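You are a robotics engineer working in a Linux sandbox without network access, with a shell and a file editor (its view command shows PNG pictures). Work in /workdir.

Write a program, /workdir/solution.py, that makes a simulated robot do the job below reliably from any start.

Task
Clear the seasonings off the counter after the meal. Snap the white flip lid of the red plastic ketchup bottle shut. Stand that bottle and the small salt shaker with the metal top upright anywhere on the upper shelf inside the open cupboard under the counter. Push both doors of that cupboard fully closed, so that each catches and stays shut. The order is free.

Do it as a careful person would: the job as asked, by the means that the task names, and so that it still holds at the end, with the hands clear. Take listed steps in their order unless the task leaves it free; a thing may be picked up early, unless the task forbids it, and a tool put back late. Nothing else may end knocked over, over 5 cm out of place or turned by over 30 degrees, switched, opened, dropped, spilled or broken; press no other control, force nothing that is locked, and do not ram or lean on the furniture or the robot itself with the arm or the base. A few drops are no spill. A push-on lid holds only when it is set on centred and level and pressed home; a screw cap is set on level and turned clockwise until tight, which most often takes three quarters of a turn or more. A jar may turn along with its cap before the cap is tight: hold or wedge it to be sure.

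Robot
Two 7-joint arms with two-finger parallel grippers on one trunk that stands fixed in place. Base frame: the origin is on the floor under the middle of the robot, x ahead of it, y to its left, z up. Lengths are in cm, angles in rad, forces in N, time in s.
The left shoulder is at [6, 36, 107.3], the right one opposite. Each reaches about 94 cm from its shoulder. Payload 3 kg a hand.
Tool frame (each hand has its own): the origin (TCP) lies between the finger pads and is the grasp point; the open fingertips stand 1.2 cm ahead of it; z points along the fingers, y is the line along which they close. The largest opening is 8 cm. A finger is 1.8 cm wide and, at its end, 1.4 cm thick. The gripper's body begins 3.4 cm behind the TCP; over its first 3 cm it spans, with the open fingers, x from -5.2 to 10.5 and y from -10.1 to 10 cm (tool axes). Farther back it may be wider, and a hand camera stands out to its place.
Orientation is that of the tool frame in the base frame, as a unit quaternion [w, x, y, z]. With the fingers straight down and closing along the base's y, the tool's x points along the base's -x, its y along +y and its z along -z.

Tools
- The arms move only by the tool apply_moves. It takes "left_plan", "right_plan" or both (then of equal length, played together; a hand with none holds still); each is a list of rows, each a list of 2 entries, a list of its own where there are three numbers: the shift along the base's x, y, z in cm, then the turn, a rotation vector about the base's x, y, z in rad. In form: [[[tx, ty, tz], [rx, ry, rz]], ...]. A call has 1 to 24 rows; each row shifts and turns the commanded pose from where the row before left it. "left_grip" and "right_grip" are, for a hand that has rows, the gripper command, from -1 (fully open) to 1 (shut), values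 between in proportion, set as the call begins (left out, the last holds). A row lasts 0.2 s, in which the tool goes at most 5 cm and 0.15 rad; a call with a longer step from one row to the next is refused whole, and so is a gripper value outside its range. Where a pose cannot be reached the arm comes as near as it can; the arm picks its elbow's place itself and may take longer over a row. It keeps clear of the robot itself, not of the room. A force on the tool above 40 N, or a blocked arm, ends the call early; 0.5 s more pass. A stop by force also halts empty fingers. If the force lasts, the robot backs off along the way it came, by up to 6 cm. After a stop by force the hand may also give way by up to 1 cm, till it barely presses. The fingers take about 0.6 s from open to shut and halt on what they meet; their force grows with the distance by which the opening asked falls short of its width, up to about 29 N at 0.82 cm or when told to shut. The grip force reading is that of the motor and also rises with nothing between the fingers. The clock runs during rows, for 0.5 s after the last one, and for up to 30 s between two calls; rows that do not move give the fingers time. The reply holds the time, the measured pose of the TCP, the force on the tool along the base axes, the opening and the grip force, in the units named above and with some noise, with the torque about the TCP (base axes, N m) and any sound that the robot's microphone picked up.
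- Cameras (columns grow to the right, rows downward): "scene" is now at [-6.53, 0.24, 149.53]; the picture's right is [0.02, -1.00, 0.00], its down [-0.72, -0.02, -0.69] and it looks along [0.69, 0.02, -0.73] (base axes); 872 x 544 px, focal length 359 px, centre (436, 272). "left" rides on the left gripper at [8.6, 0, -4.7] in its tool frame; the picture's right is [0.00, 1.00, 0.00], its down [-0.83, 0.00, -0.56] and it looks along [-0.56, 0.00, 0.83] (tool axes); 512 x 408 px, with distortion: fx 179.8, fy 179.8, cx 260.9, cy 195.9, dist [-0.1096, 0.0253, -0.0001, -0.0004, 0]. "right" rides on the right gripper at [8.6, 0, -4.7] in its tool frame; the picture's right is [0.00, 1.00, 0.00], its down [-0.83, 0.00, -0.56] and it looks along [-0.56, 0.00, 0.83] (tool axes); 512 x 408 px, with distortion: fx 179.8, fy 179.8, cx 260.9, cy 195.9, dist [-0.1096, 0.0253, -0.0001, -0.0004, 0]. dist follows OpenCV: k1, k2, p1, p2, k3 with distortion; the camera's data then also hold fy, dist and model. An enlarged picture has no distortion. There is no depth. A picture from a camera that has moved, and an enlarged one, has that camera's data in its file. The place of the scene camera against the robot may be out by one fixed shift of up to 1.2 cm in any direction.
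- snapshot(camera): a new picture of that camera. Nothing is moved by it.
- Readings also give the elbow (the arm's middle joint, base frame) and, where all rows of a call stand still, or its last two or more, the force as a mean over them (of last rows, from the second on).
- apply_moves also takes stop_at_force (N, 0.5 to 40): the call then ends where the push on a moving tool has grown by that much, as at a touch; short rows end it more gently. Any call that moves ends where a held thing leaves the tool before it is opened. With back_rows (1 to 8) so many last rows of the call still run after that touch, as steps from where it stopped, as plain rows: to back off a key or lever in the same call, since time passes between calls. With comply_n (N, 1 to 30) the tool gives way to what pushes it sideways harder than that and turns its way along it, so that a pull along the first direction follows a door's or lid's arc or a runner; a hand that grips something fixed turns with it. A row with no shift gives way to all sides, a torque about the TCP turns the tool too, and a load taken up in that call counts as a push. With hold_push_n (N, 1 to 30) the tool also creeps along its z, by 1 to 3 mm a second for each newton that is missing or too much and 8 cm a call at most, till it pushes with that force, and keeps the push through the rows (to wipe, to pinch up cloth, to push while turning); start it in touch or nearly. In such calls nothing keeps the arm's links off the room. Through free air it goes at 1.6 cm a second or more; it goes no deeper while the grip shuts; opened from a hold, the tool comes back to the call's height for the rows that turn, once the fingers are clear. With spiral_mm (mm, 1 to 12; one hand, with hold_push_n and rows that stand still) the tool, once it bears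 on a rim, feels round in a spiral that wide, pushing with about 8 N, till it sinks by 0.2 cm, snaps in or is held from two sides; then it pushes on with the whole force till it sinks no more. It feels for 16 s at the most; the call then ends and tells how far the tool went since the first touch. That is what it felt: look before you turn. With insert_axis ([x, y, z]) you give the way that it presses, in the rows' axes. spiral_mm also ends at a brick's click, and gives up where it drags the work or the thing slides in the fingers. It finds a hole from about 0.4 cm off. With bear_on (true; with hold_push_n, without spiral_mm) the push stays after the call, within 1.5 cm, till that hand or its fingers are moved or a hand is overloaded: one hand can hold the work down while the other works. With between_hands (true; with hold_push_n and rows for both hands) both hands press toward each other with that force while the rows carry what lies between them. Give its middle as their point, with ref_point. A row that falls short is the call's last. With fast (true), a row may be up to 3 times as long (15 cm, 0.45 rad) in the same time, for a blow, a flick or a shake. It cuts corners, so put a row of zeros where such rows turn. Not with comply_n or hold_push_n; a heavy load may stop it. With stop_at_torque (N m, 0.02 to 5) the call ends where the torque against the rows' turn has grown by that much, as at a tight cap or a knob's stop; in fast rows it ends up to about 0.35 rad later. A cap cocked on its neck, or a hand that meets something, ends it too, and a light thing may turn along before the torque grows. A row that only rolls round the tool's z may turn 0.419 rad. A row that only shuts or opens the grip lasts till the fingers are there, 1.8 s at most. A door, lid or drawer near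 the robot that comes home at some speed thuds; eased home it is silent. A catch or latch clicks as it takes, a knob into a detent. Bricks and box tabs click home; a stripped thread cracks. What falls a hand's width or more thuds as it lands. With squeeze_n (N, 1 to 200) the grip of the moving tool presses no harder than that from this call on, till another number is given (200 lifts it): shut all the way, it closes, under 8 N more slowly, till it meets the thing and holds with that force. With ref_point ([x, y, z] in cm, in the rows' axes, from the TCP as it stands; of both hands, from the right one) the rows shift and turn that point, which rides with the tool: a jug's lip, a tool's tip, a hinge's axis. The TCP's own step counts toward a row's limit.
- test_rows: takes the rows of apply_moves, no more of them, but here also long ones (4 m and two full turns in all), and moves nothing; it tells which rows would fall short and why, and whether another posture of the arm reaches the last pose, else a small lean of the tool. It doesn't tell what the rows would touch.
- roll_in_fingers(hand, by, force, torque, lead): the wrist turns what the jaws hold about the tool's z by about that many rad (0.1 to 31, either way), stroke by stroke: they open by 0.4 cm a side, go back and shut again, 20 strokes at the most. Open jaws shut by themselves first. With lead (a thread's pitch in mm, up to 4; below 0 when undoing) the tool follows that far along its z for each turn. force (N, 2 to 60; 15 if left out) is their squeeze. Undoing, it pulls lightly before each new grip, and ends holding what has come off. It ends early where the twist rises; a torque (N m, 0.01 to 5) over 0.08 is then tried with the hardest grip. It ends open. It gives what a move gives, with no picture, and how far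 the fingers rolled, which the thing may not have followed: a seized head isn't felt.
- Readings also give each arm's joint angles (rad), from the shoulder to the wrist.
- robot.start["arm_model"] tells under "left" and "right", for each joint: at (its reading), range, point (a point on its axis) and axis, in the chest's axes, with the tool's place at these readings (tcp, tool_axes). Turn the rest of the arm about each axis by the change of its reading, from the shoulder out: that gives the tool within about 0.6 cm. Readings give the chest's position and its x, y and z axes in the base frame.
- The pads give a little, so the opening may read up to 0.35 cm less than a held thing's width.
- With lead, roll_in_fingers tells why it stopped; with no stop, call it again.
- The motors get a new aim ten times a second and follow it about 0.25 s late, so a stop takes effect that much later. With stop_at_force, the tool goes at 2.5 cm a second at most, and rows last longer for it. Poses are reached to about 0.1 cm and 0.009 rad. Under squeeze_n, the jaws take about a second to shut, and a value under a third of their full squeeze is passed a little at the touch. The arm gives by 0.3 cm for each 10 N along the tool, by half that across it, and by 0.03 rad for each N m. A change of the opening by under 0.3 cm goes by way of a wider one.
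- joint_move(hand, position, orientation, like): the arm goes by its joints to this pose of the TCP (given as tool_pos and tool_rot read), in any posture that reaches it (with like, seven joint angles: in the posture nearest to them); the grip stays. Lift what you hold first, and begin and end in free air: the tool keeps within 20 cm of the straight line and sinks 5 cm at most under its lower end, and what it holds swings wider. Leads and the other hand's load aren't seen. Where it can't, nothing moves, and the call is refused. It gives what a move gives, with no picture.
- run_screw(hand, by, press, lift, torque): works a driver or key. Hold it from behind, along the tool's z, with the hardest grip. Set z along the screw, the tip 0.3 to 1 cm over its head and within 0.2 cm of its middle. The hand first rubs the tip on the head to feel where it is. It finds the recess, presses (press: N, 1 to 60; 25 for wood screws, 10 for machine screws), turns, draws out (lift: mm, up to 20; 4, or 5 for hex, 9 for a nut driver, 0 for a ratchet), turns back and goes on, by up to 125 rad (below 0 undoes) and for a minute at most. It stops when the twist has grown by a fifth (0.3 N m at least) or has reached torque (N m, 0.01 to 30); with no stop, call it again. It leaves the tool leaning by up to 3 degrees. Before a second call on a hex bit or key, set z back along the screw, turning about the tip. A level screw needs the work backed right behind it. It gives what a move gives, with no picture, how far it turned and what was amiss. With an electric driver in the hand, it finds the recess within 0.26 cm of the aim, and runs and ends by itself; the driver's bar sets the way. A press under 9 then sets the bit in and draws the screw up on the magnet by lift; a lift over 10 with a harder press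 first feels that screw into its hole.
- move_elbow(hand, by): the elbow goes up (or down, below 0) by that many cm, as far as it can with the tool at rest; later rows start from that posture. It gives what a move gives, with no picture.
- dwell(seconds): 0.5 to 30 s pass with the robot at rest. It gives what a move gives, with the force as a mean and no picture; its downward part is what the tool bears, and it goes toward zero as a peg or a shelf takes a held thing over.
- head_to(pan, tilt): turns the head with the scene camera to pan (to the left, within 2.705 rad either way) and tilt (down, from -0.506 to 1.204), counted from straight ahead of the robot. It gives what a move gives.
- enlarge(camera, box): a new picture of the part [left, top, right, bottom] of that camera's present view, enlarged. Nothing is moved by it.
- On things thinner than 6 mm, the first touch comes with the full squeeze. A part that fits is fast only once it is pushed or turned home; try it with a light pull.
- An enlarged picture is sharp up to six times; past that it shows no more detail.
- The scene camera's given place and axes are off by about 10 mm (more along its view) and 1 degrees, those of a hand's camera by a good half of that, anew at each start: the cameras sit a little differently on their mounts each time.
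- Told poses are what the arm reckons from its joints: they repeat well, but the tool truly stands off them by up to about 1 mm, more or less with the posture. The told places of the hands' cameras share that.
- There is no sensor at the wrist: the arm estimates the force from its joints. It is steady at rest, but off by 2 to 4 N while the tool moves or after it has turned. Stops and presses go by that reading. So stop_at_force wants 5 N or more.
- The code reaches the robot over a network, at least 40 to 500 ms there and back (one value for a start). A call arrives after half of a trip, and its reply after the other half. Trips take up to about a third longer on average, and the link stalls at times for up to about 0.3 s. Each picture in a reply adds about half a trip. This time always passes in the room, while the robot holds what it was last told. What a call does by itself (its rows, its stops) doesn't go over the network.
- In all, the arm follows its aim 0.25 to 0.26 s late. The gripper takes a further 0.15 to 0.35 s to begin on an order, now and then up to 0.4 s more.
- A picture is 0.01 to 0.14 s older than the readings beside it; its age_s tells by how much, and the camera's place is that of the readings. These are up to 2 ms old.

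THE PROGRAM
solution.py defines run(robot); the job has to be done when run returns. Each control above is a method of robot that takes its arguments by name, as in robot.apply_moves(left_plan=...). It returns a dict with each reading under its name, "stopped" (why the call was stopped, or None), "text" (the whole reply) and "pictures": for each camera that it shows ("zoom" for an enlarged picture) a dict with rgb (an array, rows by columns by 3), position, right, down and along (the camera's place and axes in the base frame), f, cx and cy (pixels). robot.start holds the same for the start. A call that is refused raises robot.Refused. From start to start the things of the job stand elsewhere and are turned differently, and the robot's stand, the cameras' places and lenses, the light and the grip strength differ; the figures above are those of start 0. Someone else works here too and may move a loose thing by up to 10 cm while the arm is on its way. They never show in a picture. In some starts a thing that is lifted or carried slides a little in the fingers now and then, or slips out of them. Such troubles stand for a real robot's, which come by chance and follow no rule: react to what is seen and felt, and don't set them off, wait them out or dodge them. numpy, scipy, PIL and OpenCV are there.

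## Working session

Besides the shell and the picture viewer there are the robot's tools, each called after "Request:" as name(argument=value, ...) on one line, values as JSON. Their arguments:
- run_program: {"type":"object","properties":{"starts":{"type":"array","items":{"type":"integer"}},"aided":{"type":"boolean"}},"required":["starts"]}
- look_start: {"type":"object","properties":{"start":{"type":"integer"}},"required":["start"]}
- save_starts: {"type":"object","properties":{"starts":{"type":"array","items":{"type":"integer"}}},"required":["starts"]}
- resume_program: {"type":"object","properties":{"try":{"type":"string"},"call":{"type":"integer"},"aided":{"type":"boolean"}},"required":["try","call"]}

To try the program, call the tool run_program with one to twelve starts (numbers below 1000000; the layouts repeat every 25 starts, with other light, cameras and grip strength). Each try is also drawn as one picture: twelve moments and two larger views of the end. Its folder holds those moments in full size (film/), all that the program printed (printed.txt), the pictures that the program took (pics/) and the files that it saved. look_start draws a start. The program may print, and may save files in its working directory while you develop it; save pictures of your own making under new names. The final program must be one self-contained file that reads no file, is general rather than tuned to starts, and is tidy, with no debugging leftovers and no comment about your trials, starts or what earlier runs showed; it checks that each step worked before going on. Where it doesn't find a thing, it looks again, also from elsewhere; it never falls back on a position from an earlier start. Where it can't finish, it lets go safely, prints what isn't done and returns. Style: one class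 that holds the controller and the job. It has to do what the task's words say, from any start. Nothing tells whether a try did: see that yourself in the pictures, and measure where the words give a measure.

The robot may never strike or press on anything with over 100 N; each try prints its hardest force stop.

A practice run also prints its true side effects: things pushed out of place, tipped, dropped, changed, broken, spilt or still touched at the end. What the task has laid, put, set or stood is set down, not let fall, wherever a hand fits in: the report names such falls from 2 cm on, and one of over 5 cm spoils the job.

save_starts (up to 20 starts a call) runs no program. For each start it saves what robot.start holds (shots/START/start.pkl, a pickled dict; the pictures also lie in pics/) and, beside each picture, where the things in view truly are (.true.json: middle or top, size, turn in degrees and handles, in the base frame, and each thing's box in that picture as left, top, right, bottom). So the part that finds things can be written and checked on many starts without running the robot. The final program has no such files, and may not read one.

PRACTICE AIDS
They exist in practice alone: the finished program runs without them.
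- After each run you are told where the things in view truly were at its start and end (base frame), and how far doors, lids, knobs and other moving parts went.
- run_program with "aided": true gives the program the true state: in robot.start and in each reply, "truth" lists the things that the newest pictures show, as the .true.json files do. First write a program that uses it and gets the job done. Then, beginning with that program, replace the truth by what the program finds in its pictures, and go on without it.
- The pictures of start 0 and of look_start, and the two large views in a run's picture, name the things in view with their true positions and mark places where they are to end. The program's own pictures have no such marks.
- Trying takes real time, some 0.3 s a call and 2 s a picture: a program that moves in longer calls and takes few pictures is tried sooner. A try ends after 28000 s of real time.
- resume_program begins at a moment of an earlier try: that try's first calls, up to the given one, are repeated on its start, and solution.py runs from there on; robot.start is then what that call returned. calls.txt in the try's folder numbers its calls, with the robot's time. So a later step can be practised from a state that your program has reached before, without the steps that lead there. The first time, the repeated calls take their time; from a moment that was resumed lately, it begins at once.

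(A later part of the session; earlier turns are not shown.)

```bash
cd /workdir; ls runs/003_start14 runs/003_start14/*/; head -c 2600 runs/003_start14/printed.txt; cat runs/003_start14/calls.txt
```

```text
runs/003_start14:
calls.txt
film
film.png
pics
printed.txt
solution.py

runs/003_start14/film/:
00_0s.png
01_0s.png
02_0s.png
03_0s.png
04_0s.png
05_0s.png
06_3s.png
07_3s.png
08_3s.png
09_3s.png
10_3s.png
11_3s.png

runs/003_start14/pics/:
000_left.json
000_left.png
000_right.json
000_right.png
000_scene.json
000_scene.png
004_left.json
004_left.png
005_zoom.json
005_zoom.png
006_zoom.json
006_zoom.png
007_zoom.json
007_zoom.png
1.9029345512390137 dict_keys(['stopped', 'text', 'clock', 'left_tool_pos', 'left_tool_rot', 'left_force', 'left_moment', 'left_finger_gap', 'left_finger_force', 'left_joint angles', 'left_elbow', 'right_tool_pos', 'right_tool_rot', 'right_force', 'right_moment', 'right_finger_gap', 'right_finger_force', 'right_joint angles', 'right_elbow', "left joints allow a turn about the tool's z of", 'chest position', 'chest axes', 'pictures']) clock: 1.2
left_tool_pos: [47.49, 33.48, 131.76]
left_tool_rot: [0.0, 0.001, 1.0, 0.0]
left_force: [-0.6, 0.5, 0.4]
left_moment: [0.08, -0.05, 0.17]
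left_finger_gap: 8.0
left_finger_force: 0.0
left_joint angles: [-0.019, -0.389, 0.059, 1.84, 0.023, 1.691, 0.037]
left_elbow: [1.59, 35.41, 139.71]
right_tool_pos: [47.62, -9.26, 129.96]
right_tool_rot: [0.0, 0.0, 1.0, 0.0]
right_force: [-0.2, -0.4, 0.4]
right_moment: [0.03, -0.01, -0.01]
right_finger_gap: 8.0
right_finger_force: 0.0
right_joint angles: [0.438, -0.168, 0.117, 1.669, 0.019, 1.639, 0.555]
right_elbow: [8.2, -33.91, 139.8]
left joints allow a turn about the tool's z of: [4.887, -2.094]
chest position: [0.0, 0.01, 107.29]
chest axes: [[1.0, 0.0, 0.0], [0.0, 1.0, 0.0], [0.0, 0.0, 1.0]] []
0.8995399475097656 {'stopped': None, 'text': 'left hand would fall short: row 2 (row 2: the arm is stretched; short by 29.9 cm and 0.0 rad; no clear posture reaches the last pose from here)', 'left hand would fall short': 'row 2 (row 2: the arm is stretched; short by 29.9 cm and 0.0 rad; no clear posture reaches the last pose from here)', 'pictures': {}}
1.4309439659118652 {'stopped': None, 'text': 'clock: 2.4\nleft_tool_pos: [55.06, 30.0, 125.02]\nleft_tool_rot: [-0.002, 0.001, 1.0, 0.001]\nleft_force: [-0.7, 0.4, -0.6]\nleft_moment: [-0.12, -0.07, -0.02]\nleft_finger_gap: 8.0\nleft_finger_force: 0.0\nleft_joint angles: [0.002, -0.201, 0.106, 1.833, 0.021, 1.511, 0.103]\nleft_elbow: [7.7, 35.12, 139.92]\nright_tool_pos: [47.61, -9.28, 129.98]\nright_tool_rot: [0.0, 0.0, 1.0, 0.0]\nright_force: [0.2, -0.8, -0.2]\nright_moment: [0.11, 0.08, -0.03]\nright_finger_gap: 8.0\nright_finger_force: 0.2\nright_joint angles: [0.438, -0.168, 0.117, 1.669, 0.019, 1.639, 0.555]\nright_elbow: [8.11, -33.91, 139.78]\nchest position: [0.0, -0.0, 107.29]\nchest axes: [[1.0, -0.0001, 0.0], [0.0001, 1.0, 0.0001], [0.0, -0.0001, 1.0]]', 'clock': 2.4, 'left_tool_pos': [55.06, 30.0, 125.02], 'left_tool_rot':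 [-0.002, 0.001, 1.0, 0.001], 'left_force': [-0.7, 0.4, -0.6], 'left_moment': [-0.12, -0.07, -0.02], 'left_finger_gap': 8.0, 'left_finger_force': 0.0, 'left_joint angles': [0.002, -0.201, 0.106, 1.833, 1 1.2 s apply_moves
2 1.3 s test_rows
3 2.4 s joint_move
4 2.5 s snapshot
5 2.6 s enlarge
6 2.8 s enlarge
7 2.9 s enlarge
```

```bash
cd /workdir; cat > dev/kin.py <<'E'
import numpy as np
from scipy.spatial.transform import Rotation as Rot
SH={'left':np.array([6,36,107.3]),'right':np.array([6,-36,107.3])}
SG={'left':np.array([-1,1,-1,1,-1,1,-1.]),'right':np.ones(7)}
LO=np.array([-2.86234,-1.72788,-2.86234,0.10472,-2.86234,-0.57596,-3.64774]);HI=np.array([2.86234,1.72788,2.86234,3.03687,2.86234,3.12414,2.07694])
OFF=np.array([[0,0,0],[0,0,0],[0,0,31.6],[8.25,0,0],[-8.25,0,38.4],[0,0,0],[-8.8,0,10.7],[0,0,10.]])
def rz(a):
    a=np.asarray(a,float);c,s=np.cos(a),np.sin(a);M=np.zeros(a.shape+(3,3));M[...,0,0]=c;M[...,1,1]=c;M[...,0,1]=-s;M[...,1,0]=s;M[...,2,2]=1;return M
def ry(a):
    a=np.asarray(a,float);c,s=np.cos(a),np.sin(a);M=np.zeros(a.shape+(3,3));M[...,0,0]=c;M[...,2,2]=c;M[...,0,2]=s;M[...,2,0]=-s;M[...,1,1]=1;return M
def frames(h,q):
    q=np.atleast_2d(q)*SG[h];n=len(q);R=np.tile(np.eye(3),(n,1,1));p=np.tile(SH[h],(n,1));Ps=[];Rs=[]
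    for j in range(8):
        p=p+R@OFF[j]
        if j<7:R=R@(ry(q[:,j]) if j%2 else rz(q[:,j]))
        Ps.append(p);Rs.append(R)
    return np.stack(Ps,1),np.stack(Rs,1)
def fk(h,q):
    P,R=frames(h,q);return P[0,7],R[0,7]
def ik_all(h,p,R,n=90,m=0.05):
    q7=np.linspace(LO[6]+m,HI[6]-m,n);R6=R@rz(-q7*SG[h][6])
    W=p-20.7*R[:,2]+8.8*R6[:,:,0];d=SH[h]-W;L=np.linalg.norm(d,axis=1)
    a,b=np.hypot(31.6,8.25),np.hypot(38.4,8.25);c=(L**2-a*a-b*b)/(2*a*b)
    q4=np.arccos(np.clip(c,-1,1))+np.arctan2(8.25,31.6)+np.arctan2(8.25,38.4)
    v4=np.array([8.25,0,-38.4])+ry(-q4)@np.array([-8.25,0,-31.6]);v6=np.einsum('nji,nj->ni',R6,d)
    s5=-v6[:,1]/v4[:,0];ok=(abs(c)<1)&(abs(s5)<1);out=[]
    for q5 in (np.arcsin(np.clip(s5,-1,1)),np.pi-np.arcsin(np.clip(s5,-1,1))):
        q6=np.arctan2(v4[:,0]*np.cos(q5),v4[:,2])-np.arctan2(v6[:,0],v6[:,2])
        R3=R6@ry(-q6)@rz(-q5)@ry(-q4)
        for s in (1,-1):
            q2=s*np.arccos(np.clip(R3[:,2,2],-1,1));q1=np.arctan2(s*R3[:,1,2],s*R3[:,0,2]);q3=np.arctan2(s*R3[:,2,1],-s*R3[:,2,0])
            Q=np.stack([q1,q2,q3,q4,q5,q6,q7*SG[h][6]],1)*SG[h];mid=(LO+HI)/2
            Q=(Q-mid+np.pi)%(2*np.pi)-np.pi+mid
            out.append(Q[ok&np.all((Q>=LO+m-1e-9)&(Q<=HI-m+1e-9),1)])
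    return np.vstack(out)
def quat(R): return np.roll(Rot.from_matrix(R).as_quat(),1).tolist()
def unquat(q): return Rot.from_quat(np.roll(q,-1)).as_matrix()
CAMP=np.array([8.6,0,-4.7]);CAMR=np.array([[0,1,0],[-.828,0,-.5607],[-.5607,0,.828]]).T
def look(c,t,down):
    z=np.array(t,float)-c;z/=np.linalg.norm(z);x=np.cross(down,z);x/=np.linalg.norm(x);R=np.stack([x,np.cross(z,x),z],1)@CAMR.T
    return c-R@CAMP,R
if __name__=='__main__':
    import pickle
    s=pickle.load(open('/workdir/shots/0/start.pkl','rb'))
    for h in SH:
        q=np.array(s[h+'_joint angles']);p,R=fk(h,q);print(p,s[h+'_tool_pos'])
        Q=ik_all(h,p,R);P,RR=frames(h,Q);print(len(Q),abs(P[:,7]-p).max(),abs(RR[:,7]-R).max(),abs(Q-q).max(1).min())
E
python3 dev/kin.py
cat > solution.py <<'E'
import numpy as np, time, pickle, sys
sys.path.insert(0,'/workdir/dev')
from kin import *
def run(robot):
    o=np.array([66.3,-28.35,0]); h='right'
    q=np.array(robot.start[h+'_joint angles']); out=[]
    def go(c,t,down=(1,0,1)):
        nonlocal q
        p,R=look(np.array(c,float)+o,np.array(t,float)+o,np.array(down,float))
        Q=ik_all(h,p,R,200)
        if not len(Q): print('no ik',c); return False
        g=Q[np.argmin(((Q-q)**2).sum(1)+2*Q[:,2]**2)]
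        try: r=robot.joint_move(hand=h,position=p.tolist(),orientation=quat(R),like=g.tolist())
        except robot.Refused as e: print('refused',e); return False
        q=np.array(r[h+'_joint angles']); print(c,p.round(1),r['stopped'],r['clock'],g.round(2),(q-g).round(3))
        robot.dwell(seconds=0.5)
        return True
    def shot(name,box=None,cam=h):
        r=robot.snapshot(camera=cam) if box is None else robot.enlarge(camera=cam,box=box)
        out.append((name,list(r['pictures'].values())[0]))
    def tiles(name):
        shot(name)
        for i,b in enumerate([[70,30,260,182],[250,30,440,182],[70,170,260,322],[250,170,440,322]]): shot(f'{name}{i}',b)
    if go((-20,0,135),(0,0,85)): tiles('a')
    if go((-22,-35,130),(0,-35,85)): tiles('b')
    if go((-22,35,130),(0,30,85)): tiles('c')
    if go((-28,-15,110),(10,-15,60)): tiles('d')
    if go((-28,-18,88),(20,-15,55)): tiles('e')
    if go((-22,-20,70),(20,-10,62)): tiles('f')
    if go((-12,-25,66),(25,5,62)): tiles('g')
    go((-28,-18,88),(20,-15,55));go((-28,-15,110),(10,-15,60))
    if go((-10,10,112),(23.9,23,103)): 
        shot('h'); shot('h0',[196,140,326,250])
    if go((6,14,126),(23.9,23,110)): 
        shot('i'); shot('i0',[196,140,326,250])
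    pickle.dump(out,open('survey.pkl','wb'))
E
```

```text
[ 59.86574138  28.87475722 131.54948873] [59.88, 28.89, 131.53]
53 5.115907697472721e-13 9.055256544598933e-15 0.0027406729887394232
[ 40.29040105  -7.64313665 138.8751872 ] [40.29, -7.66, 138.78]
59 9.059419880941277e-14 1.940505048314556e-15 0.16560202880467156
```

Request:
run_program(starts=[20], aided=true)

```text
start 20: the program ran to its end; ended at 39 s after 57 calls; force stops 1, the hardest at 40 N; side effects: none; picture: runs/004_start20/film.png
truly, at the start (base frame, cm): tomato ketchup bottle flip lid middle [92.1, -7.3, 113.0], turned to 100.0 degrees (shut 0.0, open 150.0); tomato ketchup bottle middle [90.2, -5.4, 101.2], turned -135.0 degrees; salt shaker middle [75.5, -12.0, 95.8], turned 109.0 degrees; left cupboard door middle [59.3, -4.5, 51.3], turned to 20.0 degrees (shut 0.0, open 108.0); right cupboard door middle [43.5, -73.0, 51.3], turned to 90.0 degrees (shut 0.0, open 108.0)
truly, at the end (base frame, cm): tomato ketchup bottle flip lid middle [92.1, -7.3, 113.0], turned to 100.0 degrees (shut 0.0, open 150.0); tomato ketchup bottle middle [90.2, -5.4, 101.2], turned -135.0 degrees; salt shaker middle [75.5, -12.0, 95.8], turned 109.0 degrees; left cupboard door middle [59.3, -4.5, 51.3], turned to 20.0 degrees (shut 0.0, open 108.0); right cupboard door middle [43.5, -73.0, 51.3], turned to 90.0 degrees (shut 0.0, open 108.0); kitchen scale tare button middle [91.9, 7.5, 93.3], slid to -0.0 (shut 0.0, open 0.2); tea towel middle [74.9, 21.0, 91.7], its own corners [[65.4, 7.2, 91.5], [66.0, 7.1, 91.7], [66.0, 8.1, 91.8], [65.7, 8.2, 91.9]], 26% lying open
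truly, parts that move: tomato ketchup bottle flip lid turns from 0 (shut) to 150 (open) degrees: 100 at the start, 100 to 100 on the way, 100 at the end; left cupboard door turns from 0 (shut) to 108 (open) degrees: 20 at the start, 20 to 20 on the way, 20 at the end; right cupboard door turns from 0 (shut) to 108 (open) degrees: 90 at the start, 90 to 90 on the way, 90 at the end; kitchen scale tare button slides from 0 (shut) to 2 (open) mm: -0 at the start, -0 to -0 on the way, -0 at the end
(-20, 0, 135) [ 53.7 -28.4 128.6] None 1.4 [ 0.41 -0.06 -0.25  1.55  0.02  1.86  0.16] [-0.048  0.002  0.046 -0.003  0.003  0.002  0.001]
(-22, -35, 130) [ 52.2 -63.4 124.1] None 4.9 [ 0.04  0.02 -0.55  1.59 -0.06  1.66 -0.52] [-0.037  0.001  0.033 -0.003  0.003  0.004 -0.007]
(-22, 35, 130) [ 52.1   5.6 124.2] None 9.9 [ 0.8   0.37 -0.12  1.1   0.09  1.82  0.78] [-0.02   0.001  0.028 -0.003 -0.011  0.003  0.004]
(-28, -15, 110) [ 47.1 -43.4 105.8] None 15.5 [ 0.14 -0.43 -0.31  2.54 -0.14  0.96 -0.06] [ 0.011 -0.001 -0.011 -0.003 -0.005  0.002  0.009]
(-28, -18, 88) [ 48.  -45.9  86.8] None 20.0 [-0.06  0.08 -0.01  2.68  1.31  0.08 -1.39] [ 0.094  0.001 -0.096 -0.    -0.014  0.007  0.014]
(-22, -20, 70) [ 53.6 -47.   72.7] None 24.0 [-0.14  0.59 -0.16  2.36  2.28  0.72 -2.58] [ 0.012  0.001 -0.011  0.002  0.002  0.006  0.006]
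(-12, -25, 66) [ 62.7 -49.5  69.1] stopped (right hand): the force on the tool passed its limit at 40 N (the readings are from after the stop); the commanded pose is now the measured one 27.4 [-0.38  0.93 -0.08  1.84  1.46  1.05 -2.04] [ 0.064 -0.099 -0.017  0.155  0.232 -0.105 -0.154]
(-28, -18, 88) [ 48.  -45.9  86.8] None 31.2 [-0.06  0.08 -0.01  2.68  1.31  0.08 -1.39] [ 0.016  0.001 -0.014 -0.003  0.028  0.    -0.028]
(-28, -15, 110) [ 47.1 -43.4 105.8] None 34.7 [-0.38 -0.41  0.19  2.54  0.11  0.96 -0.26] [ 0.021  0.001 -0.021  0.    -0.005 -0.     0.006]
(-10, 10, 112) [ 65.6 -16.2 114.1] None 37.5 [ 0.03 -0.05  0.32  2.21  0.69  0.3  -0.43] [ 0.005  0.002 -0.005  0.001 -0.01  -0.     0.006]
no ik (6, 14, 126)
```

```bash
cd /workdir; cat > dev/mont2.py <<'E'
import cv2,numpy as np,pickle,sys
def mont(ims,path,cols=3,names=None,scale=1):
    h=max(i.shape[0] for i in ims);w=max(i.shape[1] for i in ims);rows=-(-len(ims)//cols)
    M=np.zeros((rows*h,cols*w,3),np.uint8)
    for k,im in enumerate(ims):
        im=np.ascontiguousarray(im if im.ndim==3 else np.dstack([im]*3)).copy()
        if names: cv2.putText(im,str(names[k]),(5,20),0,.7,(255,255,0),2)
        M[k//cols*h:k//cols*h+im.shape[0],k%cols*w:k%cols*w+im.shape[1]]=im
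    if scale!=1: M=cv2.resize(M,None,fx=scale,fy=scale,interpolation=cv2.INTER_AREA if scale<1 else cv2.INTER_CUBIC)
    cv2.imwrite(path,M[:,:,::-1])
if __name__=='__main__':
    d=dict(pickle.load(open(sys.argv[1],'rb')));n=sys.argv[3:]
    mont([d[k]['rgb'] for k in n],'/workdir/dev/o.png',int(sys.argv[2]),n)
E
python3 dev/mont2.py runs/004_start20/survey.pkl 3 a b c d e f g h h0
```

```text
(no output)
```

View /workdir/dev/o.png

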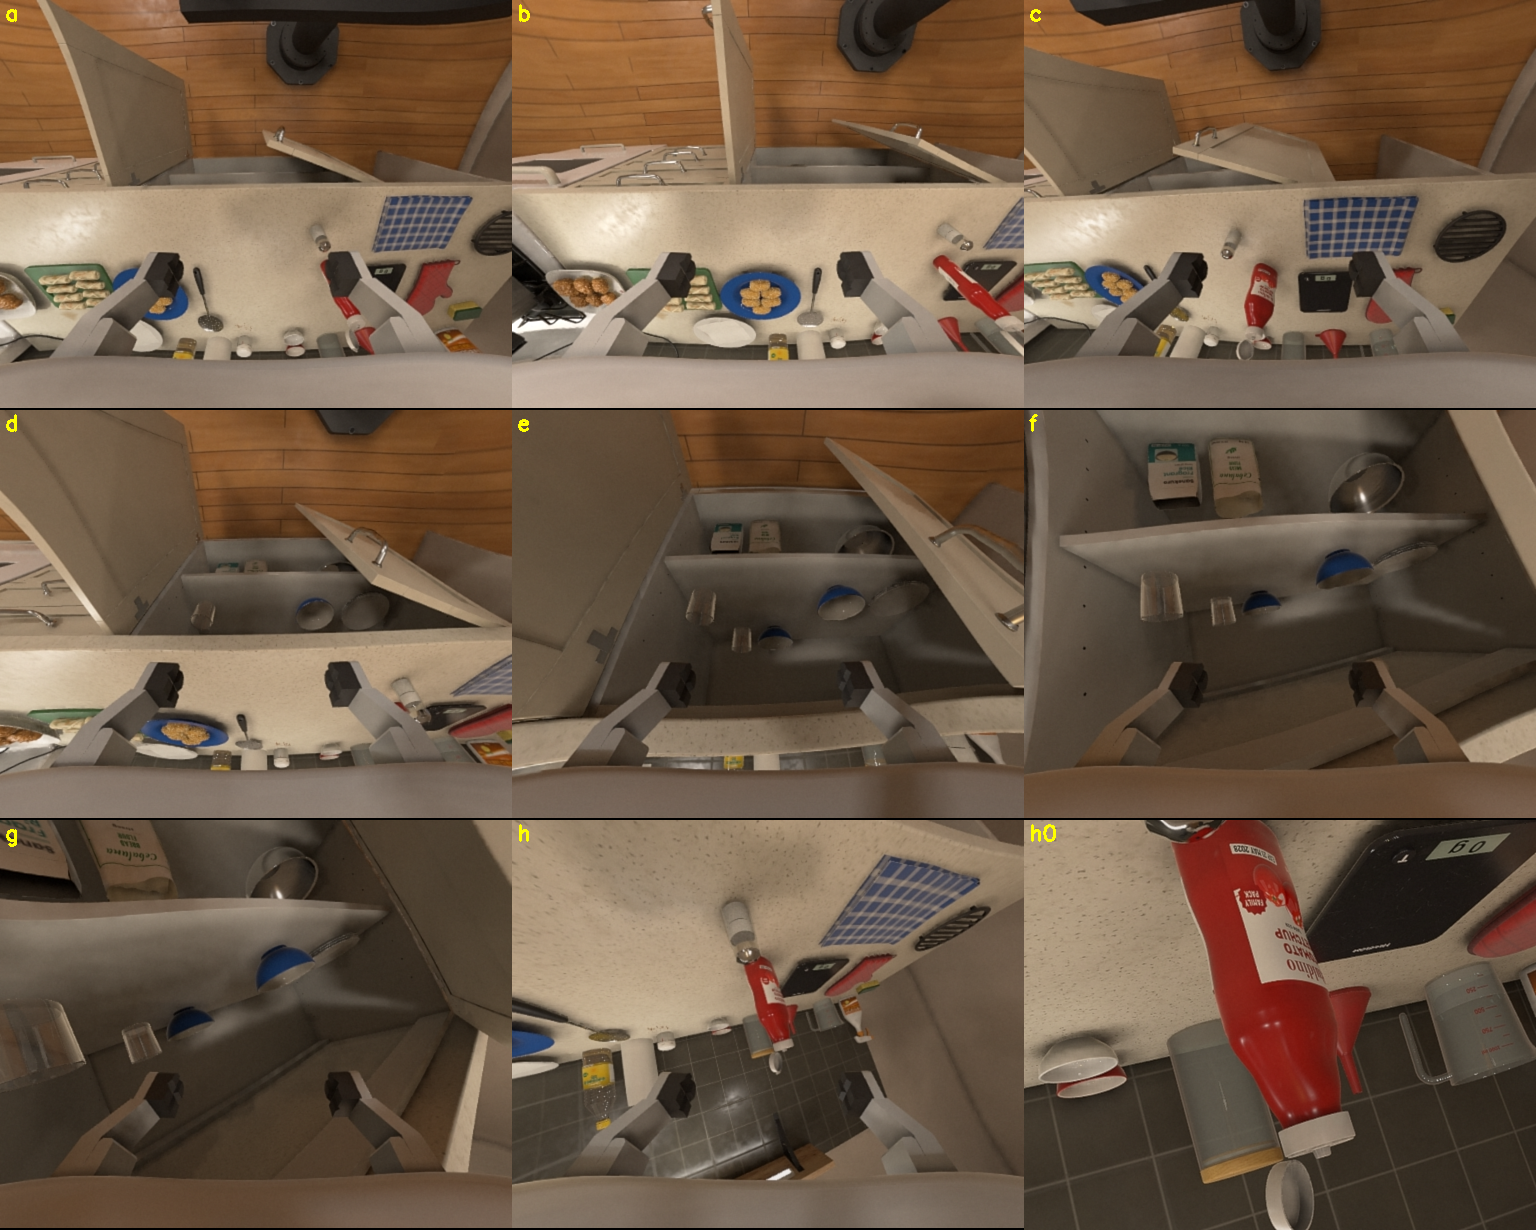

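View /workdir/runs/004_start20/film.png

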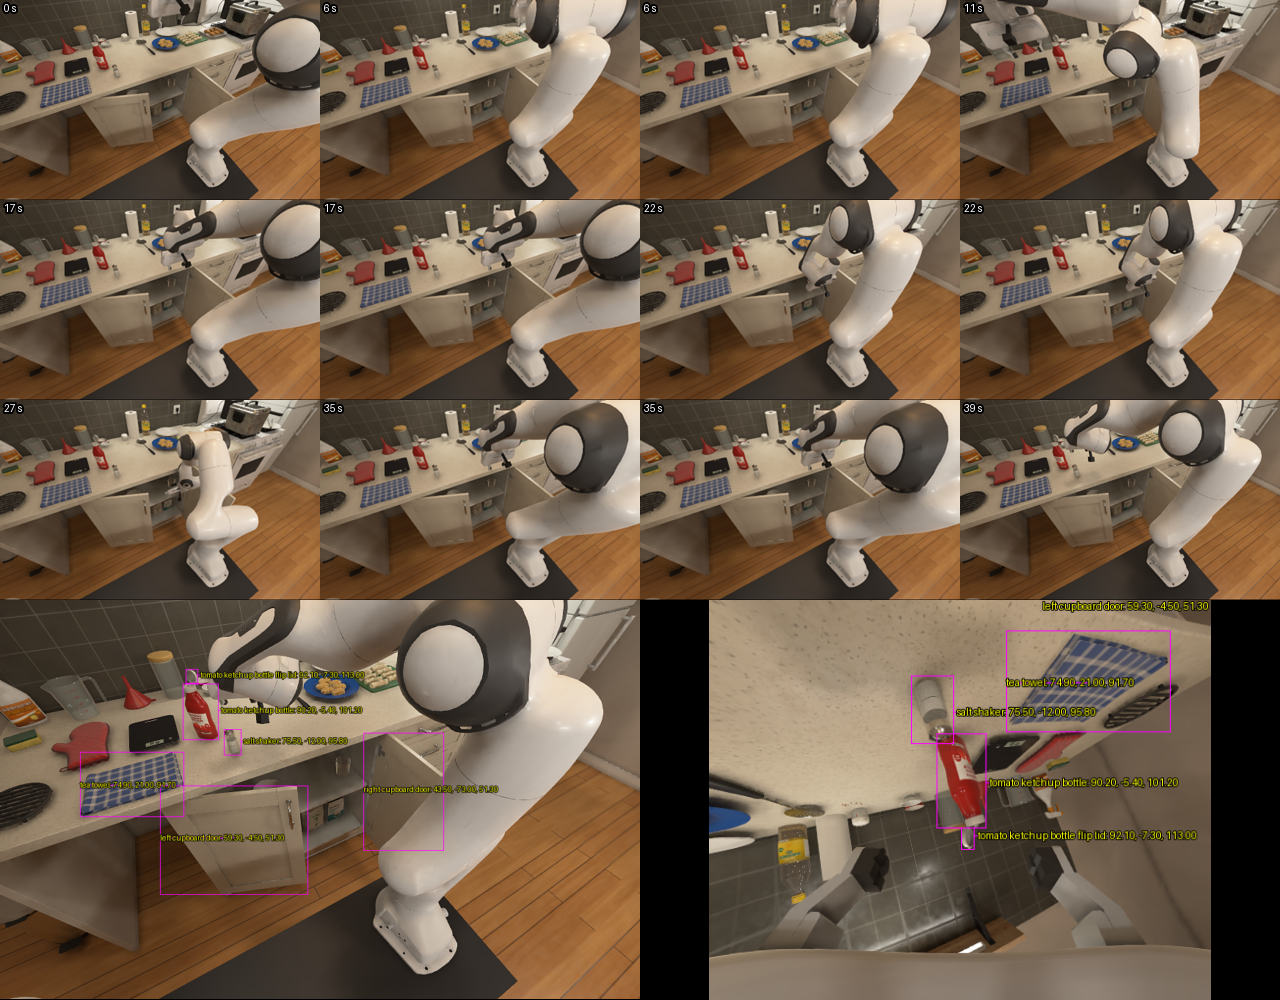

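```bash
cd /workdir; cat > dev/cam.py <<'E'
import numpy as np,cv2
from scipy.spatial.transform import Rotation as Rot
from scipy.optimize import least_squares
def camR(p):
    R=np.stack([p['right'],p['down'],p['along']],1).astype(float);u,_,v=np.linalg.svd(R);return u@v
def fix(p,x):
    R=camR(p);q=dict(p);q['position']=np.array(p['position'])+R@x[:3];R=R@Rot.from_rotvec(x[3:]).as_matrix()
    q['right'],q['down'],q['along']=R.T;return q
def proj(p,X):
    c=(np.atleast_2d(X)-p['position'])@camR(p);z=np.maximum(c[:,2],1e-3);u=c[:,:2]/z[:,None]
    if 'dist' in p:
        r2=np.minimum((u**2).sum(1),6);k=p['dist'];u=u*(1+k[0]*r2+k[1]*r2**2)[:,None]
    return u*p['f']+[p['cx'],p['cy']]
def norm(p,uv):
    d=(np.atleast_2d(uv).astype(float)-[p['cx'],p['cy']])/p['f'];u=d.copy()
    if 'dist' in p:
        k=p['dist']
        for _ in range(25):
            r2=(u**2).sum(1);u=d/(1+k[0]*r2+k[1]*r2**2)[:,None]
    return np.c_[u,np.ones(len(u))]
def rays(p,uv):
    d=norm(p,uv)@camR(p).T;return d/np.linalg.norm(d,axis=1)[:,None]
def onz(p,uv,z):
    d=rays(p,uv);return p['position']+d*((z-p['position'][2])/d[:,2])[:,None]
def tri(obs):
    A=np.zeros((3,3));b=np.zeros(3)
    for p,uv in obs:
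        d=rays(p,uv)[0];M=np.eye(3)-np.outer(d,d);A+=M;b+=M@p['position']
    X=np.linalg.solve(A,b);return X,[np.round(proj(p,X)[0]-uv,1) for p,uv in obs]
def handmask(p):
    h,w=p['rgb'].shape[:2];v,u=np.mgrid[0:h,0:w];n=norm(p,np.c_[u.ravel(),v.ravel()]);x=abs(n[:,0]);y=n[:,1]
    return ~((y>0.85)|((y>0.25)&(x>0.35)&(x<0.65+(y-.25)*1.6))).reshape(h,w)
def match(pics):
    s=cv2.SIFT_create(1500,contrastThreshold=0.015);F=[]
    for p in pics:
        k,d=s.detectAndCompute(cv2.cvtColor(p['rgb'],cv2.COLOR_RGB2GRAY),handmask(p).astype(np.uint8))
        F.append((norm(p,[a.pt for a in k])if len(k) else None,d))
    bf=cv2.BFMatcher();M=[]
    for i in range(len(pics)):
        for j in range(i):
            if np.linalg.norm(pics[i]['position']-pics[j]['position'])<3 or F[i][0] is None or F[j][0] is None or len(F[j][0])<2: continue
            for m,n in bf.knnMatch(F[i][1],F[j][1],k=2):
                if m.distance<.7*n.distance: M.append((i,j,*F[i][0][m.queryIdx],*F[j][0][m.trainIdx]))
    return np.array(M)
def calib(pics,M):
    I,J=M[:,0].astype(int),M[:,1].astype(int);R=np.array([camR(p) for p in pics]);C=np.array([p['position'] for p in pics]);f=np.array([p['f'] for p in pics])
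    a=M[:,2:5]/np.linalg.norm(M[:,2:5],axis=1)[:,None];b=M[:,5:8]/np.linalg.norm(M[:,5:8],axis=1)[:,None];sg=np.hypot(.4/f[I],.4/f[J])+5e-4
    def res(x):
        RR=R@Rot.from_rotvec(x[3:]).as_matrix();CC=C+R@x[:3];da=np.einsum('nij,nj->ni',RR[I],a);db=np.einsum('nij,nj->ni',RR[J],b);t=CC[I]-CC[J]
        n=np.cross(t,da);m=np.cross(t,db);return (n*db).sum(1)/np.sqrt((n**2).sum(1)+(m**2).sum(1))/sg
    x=np.zeros(6)
    for sc in (8,3,1):
        ok=abs(res(x))<4*sc
        r=least_squares(lambda x:np.r_[res(x)[ok],x[:3]/.5,x[3:]/.01],x,loss='soft_l1',f_scale=sc,x_scale=[1,1,1,.02,.02,.02]);x=r.x
    print('matches',ok.sum(),len(ok),'rms',res(x)[ok].std(),'x',x.round(4),'sd',np.sqrt(np.diag(np.linalg.inv(r.jac.T@r.jac))).round(4))
    return x
E
cat > dev/t1.py <<'E'
import pickle,sys; sys.path.insert(0,'dev')
from cam import *
from mont2 import mont
d=dict(pickle.load(open('runs/004_start20/survey.pkl','rb')))
pics=[p for k,p in d.items() if k[0]!='g']
M=match(pics);x=calib(pics,M)
for sub in ('abc','abcd','cdh','def'):
    pp=[p for k,p in d.items() if k[0] in sub];calib(pp,match(pp))
o=np.array([66.3,-28.35,0])
D={}
for k,p in d.items():
    q=fix(p,x);q['position']=q['position']-o;D[k]=q
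pickle.dump(D,open('dev/surveyK.pkl','wb'))
mont([d[k]['rgb'] for k in 'a0 a1 b0 b1 c0 c1 d0 d1 d2 d3 e0 e2'.split()],'dev/o.png',3,'a0 a1 b0 b1 c0 c1 d0 d1 d2 d3 e0 e2'.split())
E
python3 dev/t1.py
```

```text
matches 354 3140 rms 1.4570151204066906 x [ 0.5122  0.5936  0.2549 -0.0056  0.0073  0.0148] sd [0.5359 0.2287 0.1198 0.0026 0.0012 0.0007]
matches 151 685 rms 1.1768000417162783 x [-0.1722  0.3199  0.0608 -0.0075  0.003   0.0153] sd [0.5242 0.5834 0.3845 0.0068 0.0023 0.0008]
matches 188 1139 rms 1.2015131380060606 x [-0.3043 -0.1985 -0.1364 -0.0048  0.0038  0.015 ] sd [0.5656 0.3949 0.3466 0.0047 0.0018 0.0008]
matches 18 399 rms 1.3830499688215214 x [ 0.2725  0.7481  0.5642 -0.0093  0.0013  0.0137] sd [0.5804 0.5579 0.2252 0.0089 0.0046 0.0028]
matches 128 494 rms 1.2662262714146444 x [-0.0102 -0.3311  2.9228 -0.0474  0.0139 -0.0264] sd [0.4956 0.6467 0.9296 0.0083 0.0042 0.0034]
```

View /workdir/dev/o.png

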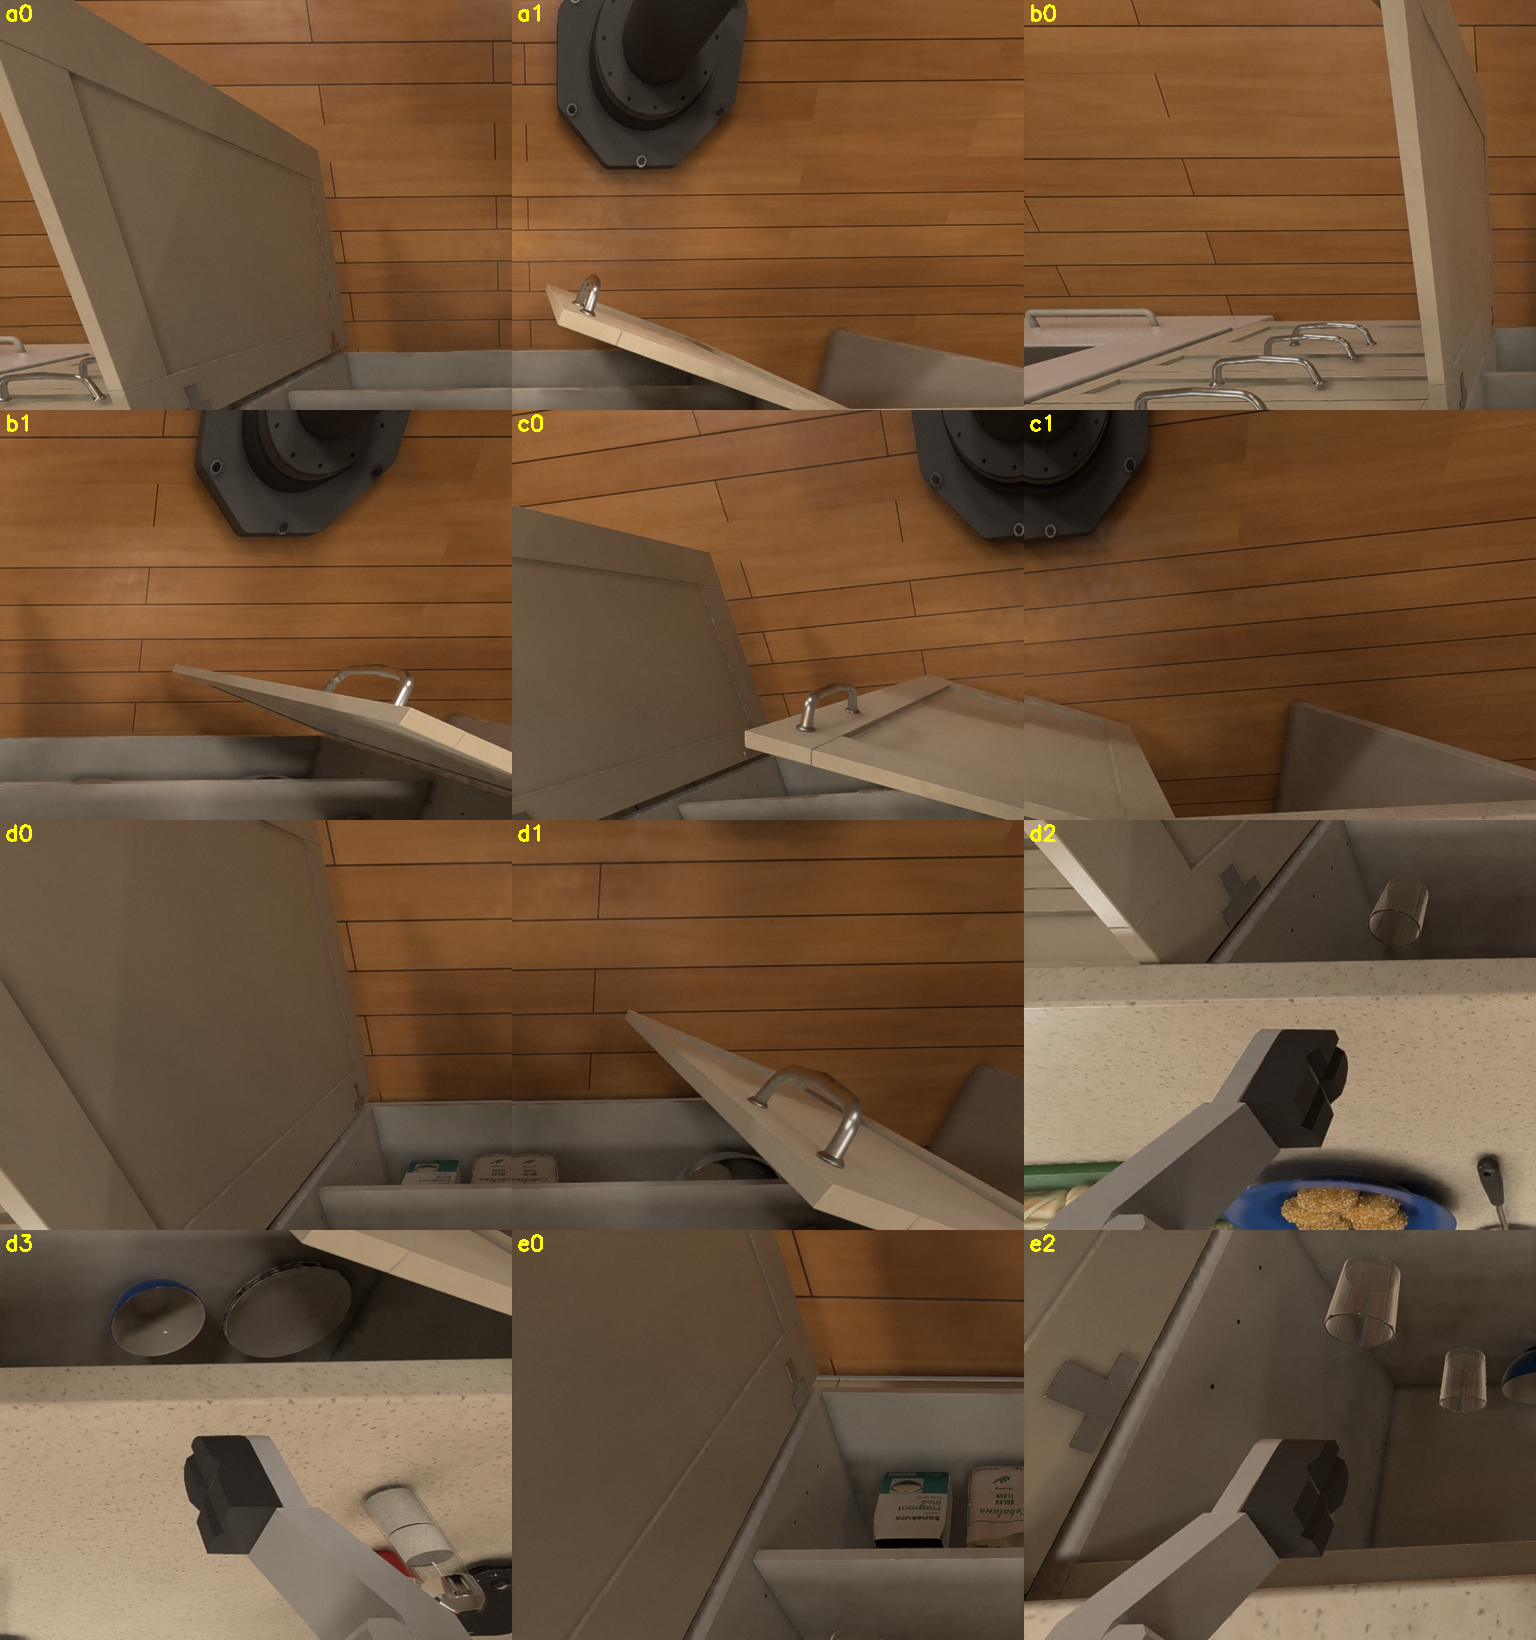

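```bash
cd /workdir; cat >> dev/cam.py <<'E'
def ortho(p,x0,y0,w,h,res,z):
    v,u=np.mgrid[0:h,0:w];X=np.c_[x0+u.ravel()*res,y0+v.ravel()*res,np.full(u.size,z)]
    uv=proj(p,X).astype(np.float32).reshape(h,w,2);c=(X-p['position'])@camR(p)
    g=cv2.cvtColor(p['rgb'],cv2.COLOR_RGB2GRAY).astype(np.float32)
    im=cv2.remap(g,uv,None,cv2.INTER_CUBIC);m=cv2.remap(handmask(p).astype(np.uint8),uv,None,cv2.INTER_NEAREST)
    return im,(m>0)&(c[:,2]>1).reshape(h,w)
def plane_matches(pics,x0,y0,w,h,z=91.4,res=.1,half=20,rng=25):
    W,H=int(w/res),int(h/res);O=[]
    for p in pics:
        im,m=ortho(p,x0,y0,W,H,res,z);hp=cv2.GaussianBlur(im,(0,0),1)-cv2.GaussianBlur(im,(0,0),4);hp=np.clip(hp,-8,8)
        O.append((hp,cv2.erode(m.astype(np.uint8),np.ones((2*half+9,)*2))))
    M=[]
    for i in range(len(pics)):
        for j in range(i):
            if np.linalg.norm(pics[i]['position']-pics[j]['position'])<1: continue
            for v in range(half+rng,H-half-rng,2*half):
                for u in range(half+rng,W-half-rng,2*half):
                    if not(O[i][1][v,u] and O[j][1][v,u]):continue
                    s=cv2.matchTemplate(O[j][0][v-half-rng:v+half+rng+1,u-half-rng:u+half+rng+1],O[i][0][v-half:v+half+1,u-half:u+half+1],cv2.TM_CCOEFF_NORMED)
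                    _,mx,_,(a,b)=cv2.minMaxLoc(s)
                    if mx<.45 or min(a,b)<1 or max(a,b)>=2*rng: continue
                    t=s.copy();t[max(b-4,0):b+5,max(a-4,0):a+5]=0
                    if t.max()>.75*mx: continue
                    da=.5*(s[b,a-1]-s[b,a+1])/(s[b,a-1]-2*mx+s[b,a+1]);db=.5*(s[b-1,a]-s[b+1,a])/(s[b-1,a]-2*mx+s[b+1,a])
                    A=np.array([x0+u*res,y0+v*res,z]);B=A+np.array([a+da-rng,b+db-rng,0])*res
                    M.append((i,j,*((A-pics[i]['position'])@camR(pics[i])),*((B-pics[j]['position'])@camR(pics[j]))))
    return np.array(M)
def plane_calib(pics,M,z=91.4):
    I,J=M[:,0].astype(int),M[:,1].astype(int);R=np.array([camR(p) for p in pics]);C=np.array([p['position'] for p in pics])
    def res(x):
        RR=R@Rot.from_rotvec(x[3:]).as_matrix();CC=C+R@x[:3];o=[]
        for K,d in((I,M[:,2:5]),(J,M[:,5:8])):
            d=np.einsum('nij,nj->ni',RR[K],d);o.append(CC[K,:2]+d[:,:2]*((z-CC[K,2])/d[:,2])[:,None])
        return (o[0]-o[1]).ravel()/.1
    r=least_squares(lambda x:np.r_[res(x),x[:3]/.5,x[3:]/.01],np.zeros(6),loss='soft_l1',x_scale=[1,1,1,.02,.02,.02])
    r=least_squares(lambda x:np.r_[res(x),x[:3]/.5,x[3:]/.01],r.x,loss='cauchy',x_scale=[1,1,1,.02,.02,.02]);x=r.x
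    print('matches',len(M),'med',np.median(abs(res(x)))*.1,'x',x.round(4),'sd',np.sqrt(np.diag(np.linalg.inv(r.jac.T@r.jac))).round(4))
    return x
E
cat > dev/t1.py <<'E'
import pickle,sys; sys.path.insert(0,'dev')
from cam import *
np.set_printoptions(precision=2,suppress=True)
d=dict(pickle.load(open('runs/004_start20/survey.pkl','rb')))
o=np.array([66.3,-28.35,0])
for p in d.values(): p['position']=p['position']-o
pics=[d[k] for k in 'a2 a3 b2 b3 c2 c3 d2 d3 h h0'.split()]
M=plane_matches(pics,-3,-50,45,100);np.set_printoptions(precision=4);x=plane_calib(pics,M);np.set_printoptions(precision=2)
D={k:fix(p,x) for k,p in d.items()}
pickle.dump(D,open('dev/surveyK.pkl','wb'))
pos={k:(512*(i%3),410*(i//3)) for i,k in enumerate('a0 a1 b0 b1 c0 c1 d0 d1 d2 d3 e0 e2'.split())}
def T(n,*o):
    X,e=tri([(D[k],np.array([u-pos[k][0],v-pos[k][1]],float)) for k,u,v in o]);print(n,X,e)
T('Ldoor tip top inner',('a1',558,323),('c0',745,746),('d1',813,1207))
T('Ldoor tip top outer',('a1',563,309),('c0',745,731),('d1',831,1179),('b1',409,708))
T('Ldoor tip bot outer',('a1',548,285),('d1',629,1010),('b1',176,665))
T('shelf right front top',('a0',290,391),('c0',680,804),('d0',319,1188),('e0',755,1551))
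T('Rdoor bottom tip inner',('a0',318,151),('c0',710,552))
T('handle top base',('a1',588,313),('c0',806,727),('d1',830,1160))
T('handle bot base',('a1',579,304),('c0',852,711),('d1',759,1101))
T('floor corner',('a0',346,353),('d0',373,1103),('e0',818,1376))
T('end panel',('a1',832,330),('c1',1295,702),('d1',975,1065))
E
python3 dev/t1.py
```

```text
matches 287 med 0.09312564938325263 x [-0.5903  0.3268  0.0897 -0.0055  0.0104  0.013 ] sd [0.1541 0.0378 0.0282 0.0008 0.0003 0.0002]
Ldoor tip top inner [-14.15   1.73  87.33] [array([-0.1,  0.8]), array([-0.3,  0.3]), array([ 1.1, -1.9])]
Ldoor tip top outer [-15.72   2.3   87.17] [array([ 0. , -0.3]), array([ 0.1, -0.7]), array([0.9, 2. ]), array([-1.2, -0. ])]
Ldoor tip bot outer [-16.21   2.43  16.06] [array([-0., -1.]), array([ 0.2, -0.2]), array([-0.2,  1.2])]
shelf right front top [  2.68 -43.95  51.6 ] [array([0.8, 0.8]), array([ 0.4, -0.6]), array([ 1.8, -0.4]), array([-5.2,  1. ])]
Rdoor bottom tip inner [-46.2  -44.71  14.39] [array([0.1, 0.4]), array([-0.2, -0.4])]
handle top base [-14.73   5.65  81.75] [array([-0. ,  0.1]), array([-0.1,  0.9]), array([ 0.7, -1.5])]
handle bot base [-14.87   5.69  69.13] [array([-0.3,  0.1]), array([ 0.1, -1. ]), array([-0.1,  1.2])]
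floor corner [  1.99 -45.72  12.  ] [array([ 2.6, -0.3]), array([-1. , -0.9]), array([-3. ,  2.5])]
end panel [-0.88 93.82 -2.11] [array([ 1., -0.]), array([-0.2, -1.3]), array([-1.7,  1.5])]
```

```bash
cd /workdir; cat > dev/t2.py <<'E'
import pickle,sys; sys.path.insert(0,'dev')
from cam import *
from mont2 import mont
np.set_printoptions(precision=2,suppress=True,linewidth=200)
D=pickle.load(open('dev/surveyK.pkl','rb'))
def box(lo,hi):
    E=[]
    for a in range(3):
        for i in (0,1):
            for j in (0,1):
                p=np.array(lo,float);b,c=(a+1)%3,(a+2)%3;p[b]=(lo,hi)[i][b];p[c]=(lo,hi)[j][c];q=p.copy();q[a]=hi[a];E.append((p,q))
    return E
def door(s,ang):
    a=np.radians(ang);u=np.array([-np.sin(a),-s*np.cos(a),0]);n=np.array([np.cos(a),-s*np.sin(a),0]);h=np.array([0,s*45.55,0])
    return [[h+p[0]*u+p[1]*n+[0,0,p[2]] for p in e] for e in box([0,0,15.3],[45.4,1.9,87.3])]
E=door(1,20)+door(-1,90)+box([3.5,-43.5,50.5],[55.9,43.5,52.3])+[((-6.5,-100,91.4),(-6.5,100,91.4)),((-6.5,-100,87.6),(-6.5,100,87.6)),((2,-43.9,12),(2,-43.9,87)),((2,43.9,12),(2,43.9,87))]
def draw(p,E):
    im=p['rgb'].copy()
    for a,b in E:
        X=np.linspace(a,b,60);c=(X-p['position'])@camR(p);ok=(c[:,2]>3)&(np.hypot(c[:,0],c[:,1])<2.2*c[:,2]);uv=proj(p,X)[ok]
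        for u,v in uv: cv2.circle(im,(int(round(u)),int(round(v))),0,(0,255,0),-1)
    return im
if __name__=='__main__':
    n='b2 c2 d2 e2 f2 f3'.split()
    mont([draw(D[k],E) for k in n],'dev/o.png',3,n)
    for k in 'a2 a3 b2 b3 c2 c3 d2 d3'.split():
        p=D[k];xs=np.arange(-10,0,.1);y0=onz(p,[[256,100]],91.4)[0,1]
        im,m=ortho(p,-10,y0-5,100,100,.1,91.4);g=im.mean(0);dg=np.gradient(g);i=np.argsort(-abs(dg))
        pk=[j for j in i if 0<j<99 and abs(dg[j])>=max(abs(dg[j-1]),abs(dg[j+1]))][:3];print(k,p['position'],[(round(xs[j],1),round(dg[j],1)) for j in pk])
E
python3 dev/t2.py
```

```text
a2 [-19.62  -0.51 135.18] [(np.float64(-5.2), np.float32(28.7)), (np.float64(-4.1), np.float32(13.4)), (np.float64(-3.8), np.float32(-4.4))]
a3 [-19.62  -0.51 135.18] [(np.float64(-9.1), np.float32(41.6)), (np.float64(-5.2), np.float32(26.4)), (np.float64(-4.1), np.float32(6.9))]
b2 [-21.67 -35.62 130.18] [(np.float64(-5.5), np.float32(19.0)), (np.float64(-9.6), np.float32(-17.3)), (np.float64(-6.1), np.float32(-15.0))]
b3 [-21.67 -35.62 130.18] [(np.float64(-9.4), np.float32(53.7)), (np.float64(-5.6), np.float32(25.2)), (np.float64(-4.1), np.float32(10.5))]
c2 [-21.68  34.41 130.22] [(np.float64(-5.5), np.float32(35.2)), (np.float64(-9.8), np.float32(17.3)), (np.float64(-4.1), np.float32(13.8))]
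c3 [-21.68  34.41 130.22] [(np.float64(-5.5), np.float32(33.8)), (np.float64(-0.9), np.float32(-15.8)), (np.float64(-8.0), np.float32(9.8))]
d2 [-27.65 -15.5  110.28] [(np.float64(-7.5), np.float32(30.1)), (np.float64(-0.4), np.float32(-19.2)), (np.float64(-4.1), np.float32(10.1))]
d3 [-27.65 -15.5  110.28] [(np.float64(-7.6), np.float32(40.4)), (np.float64(-4.2), np.float32(7.2)), (np.float64(-3.9), np.float32(3.9))]
```

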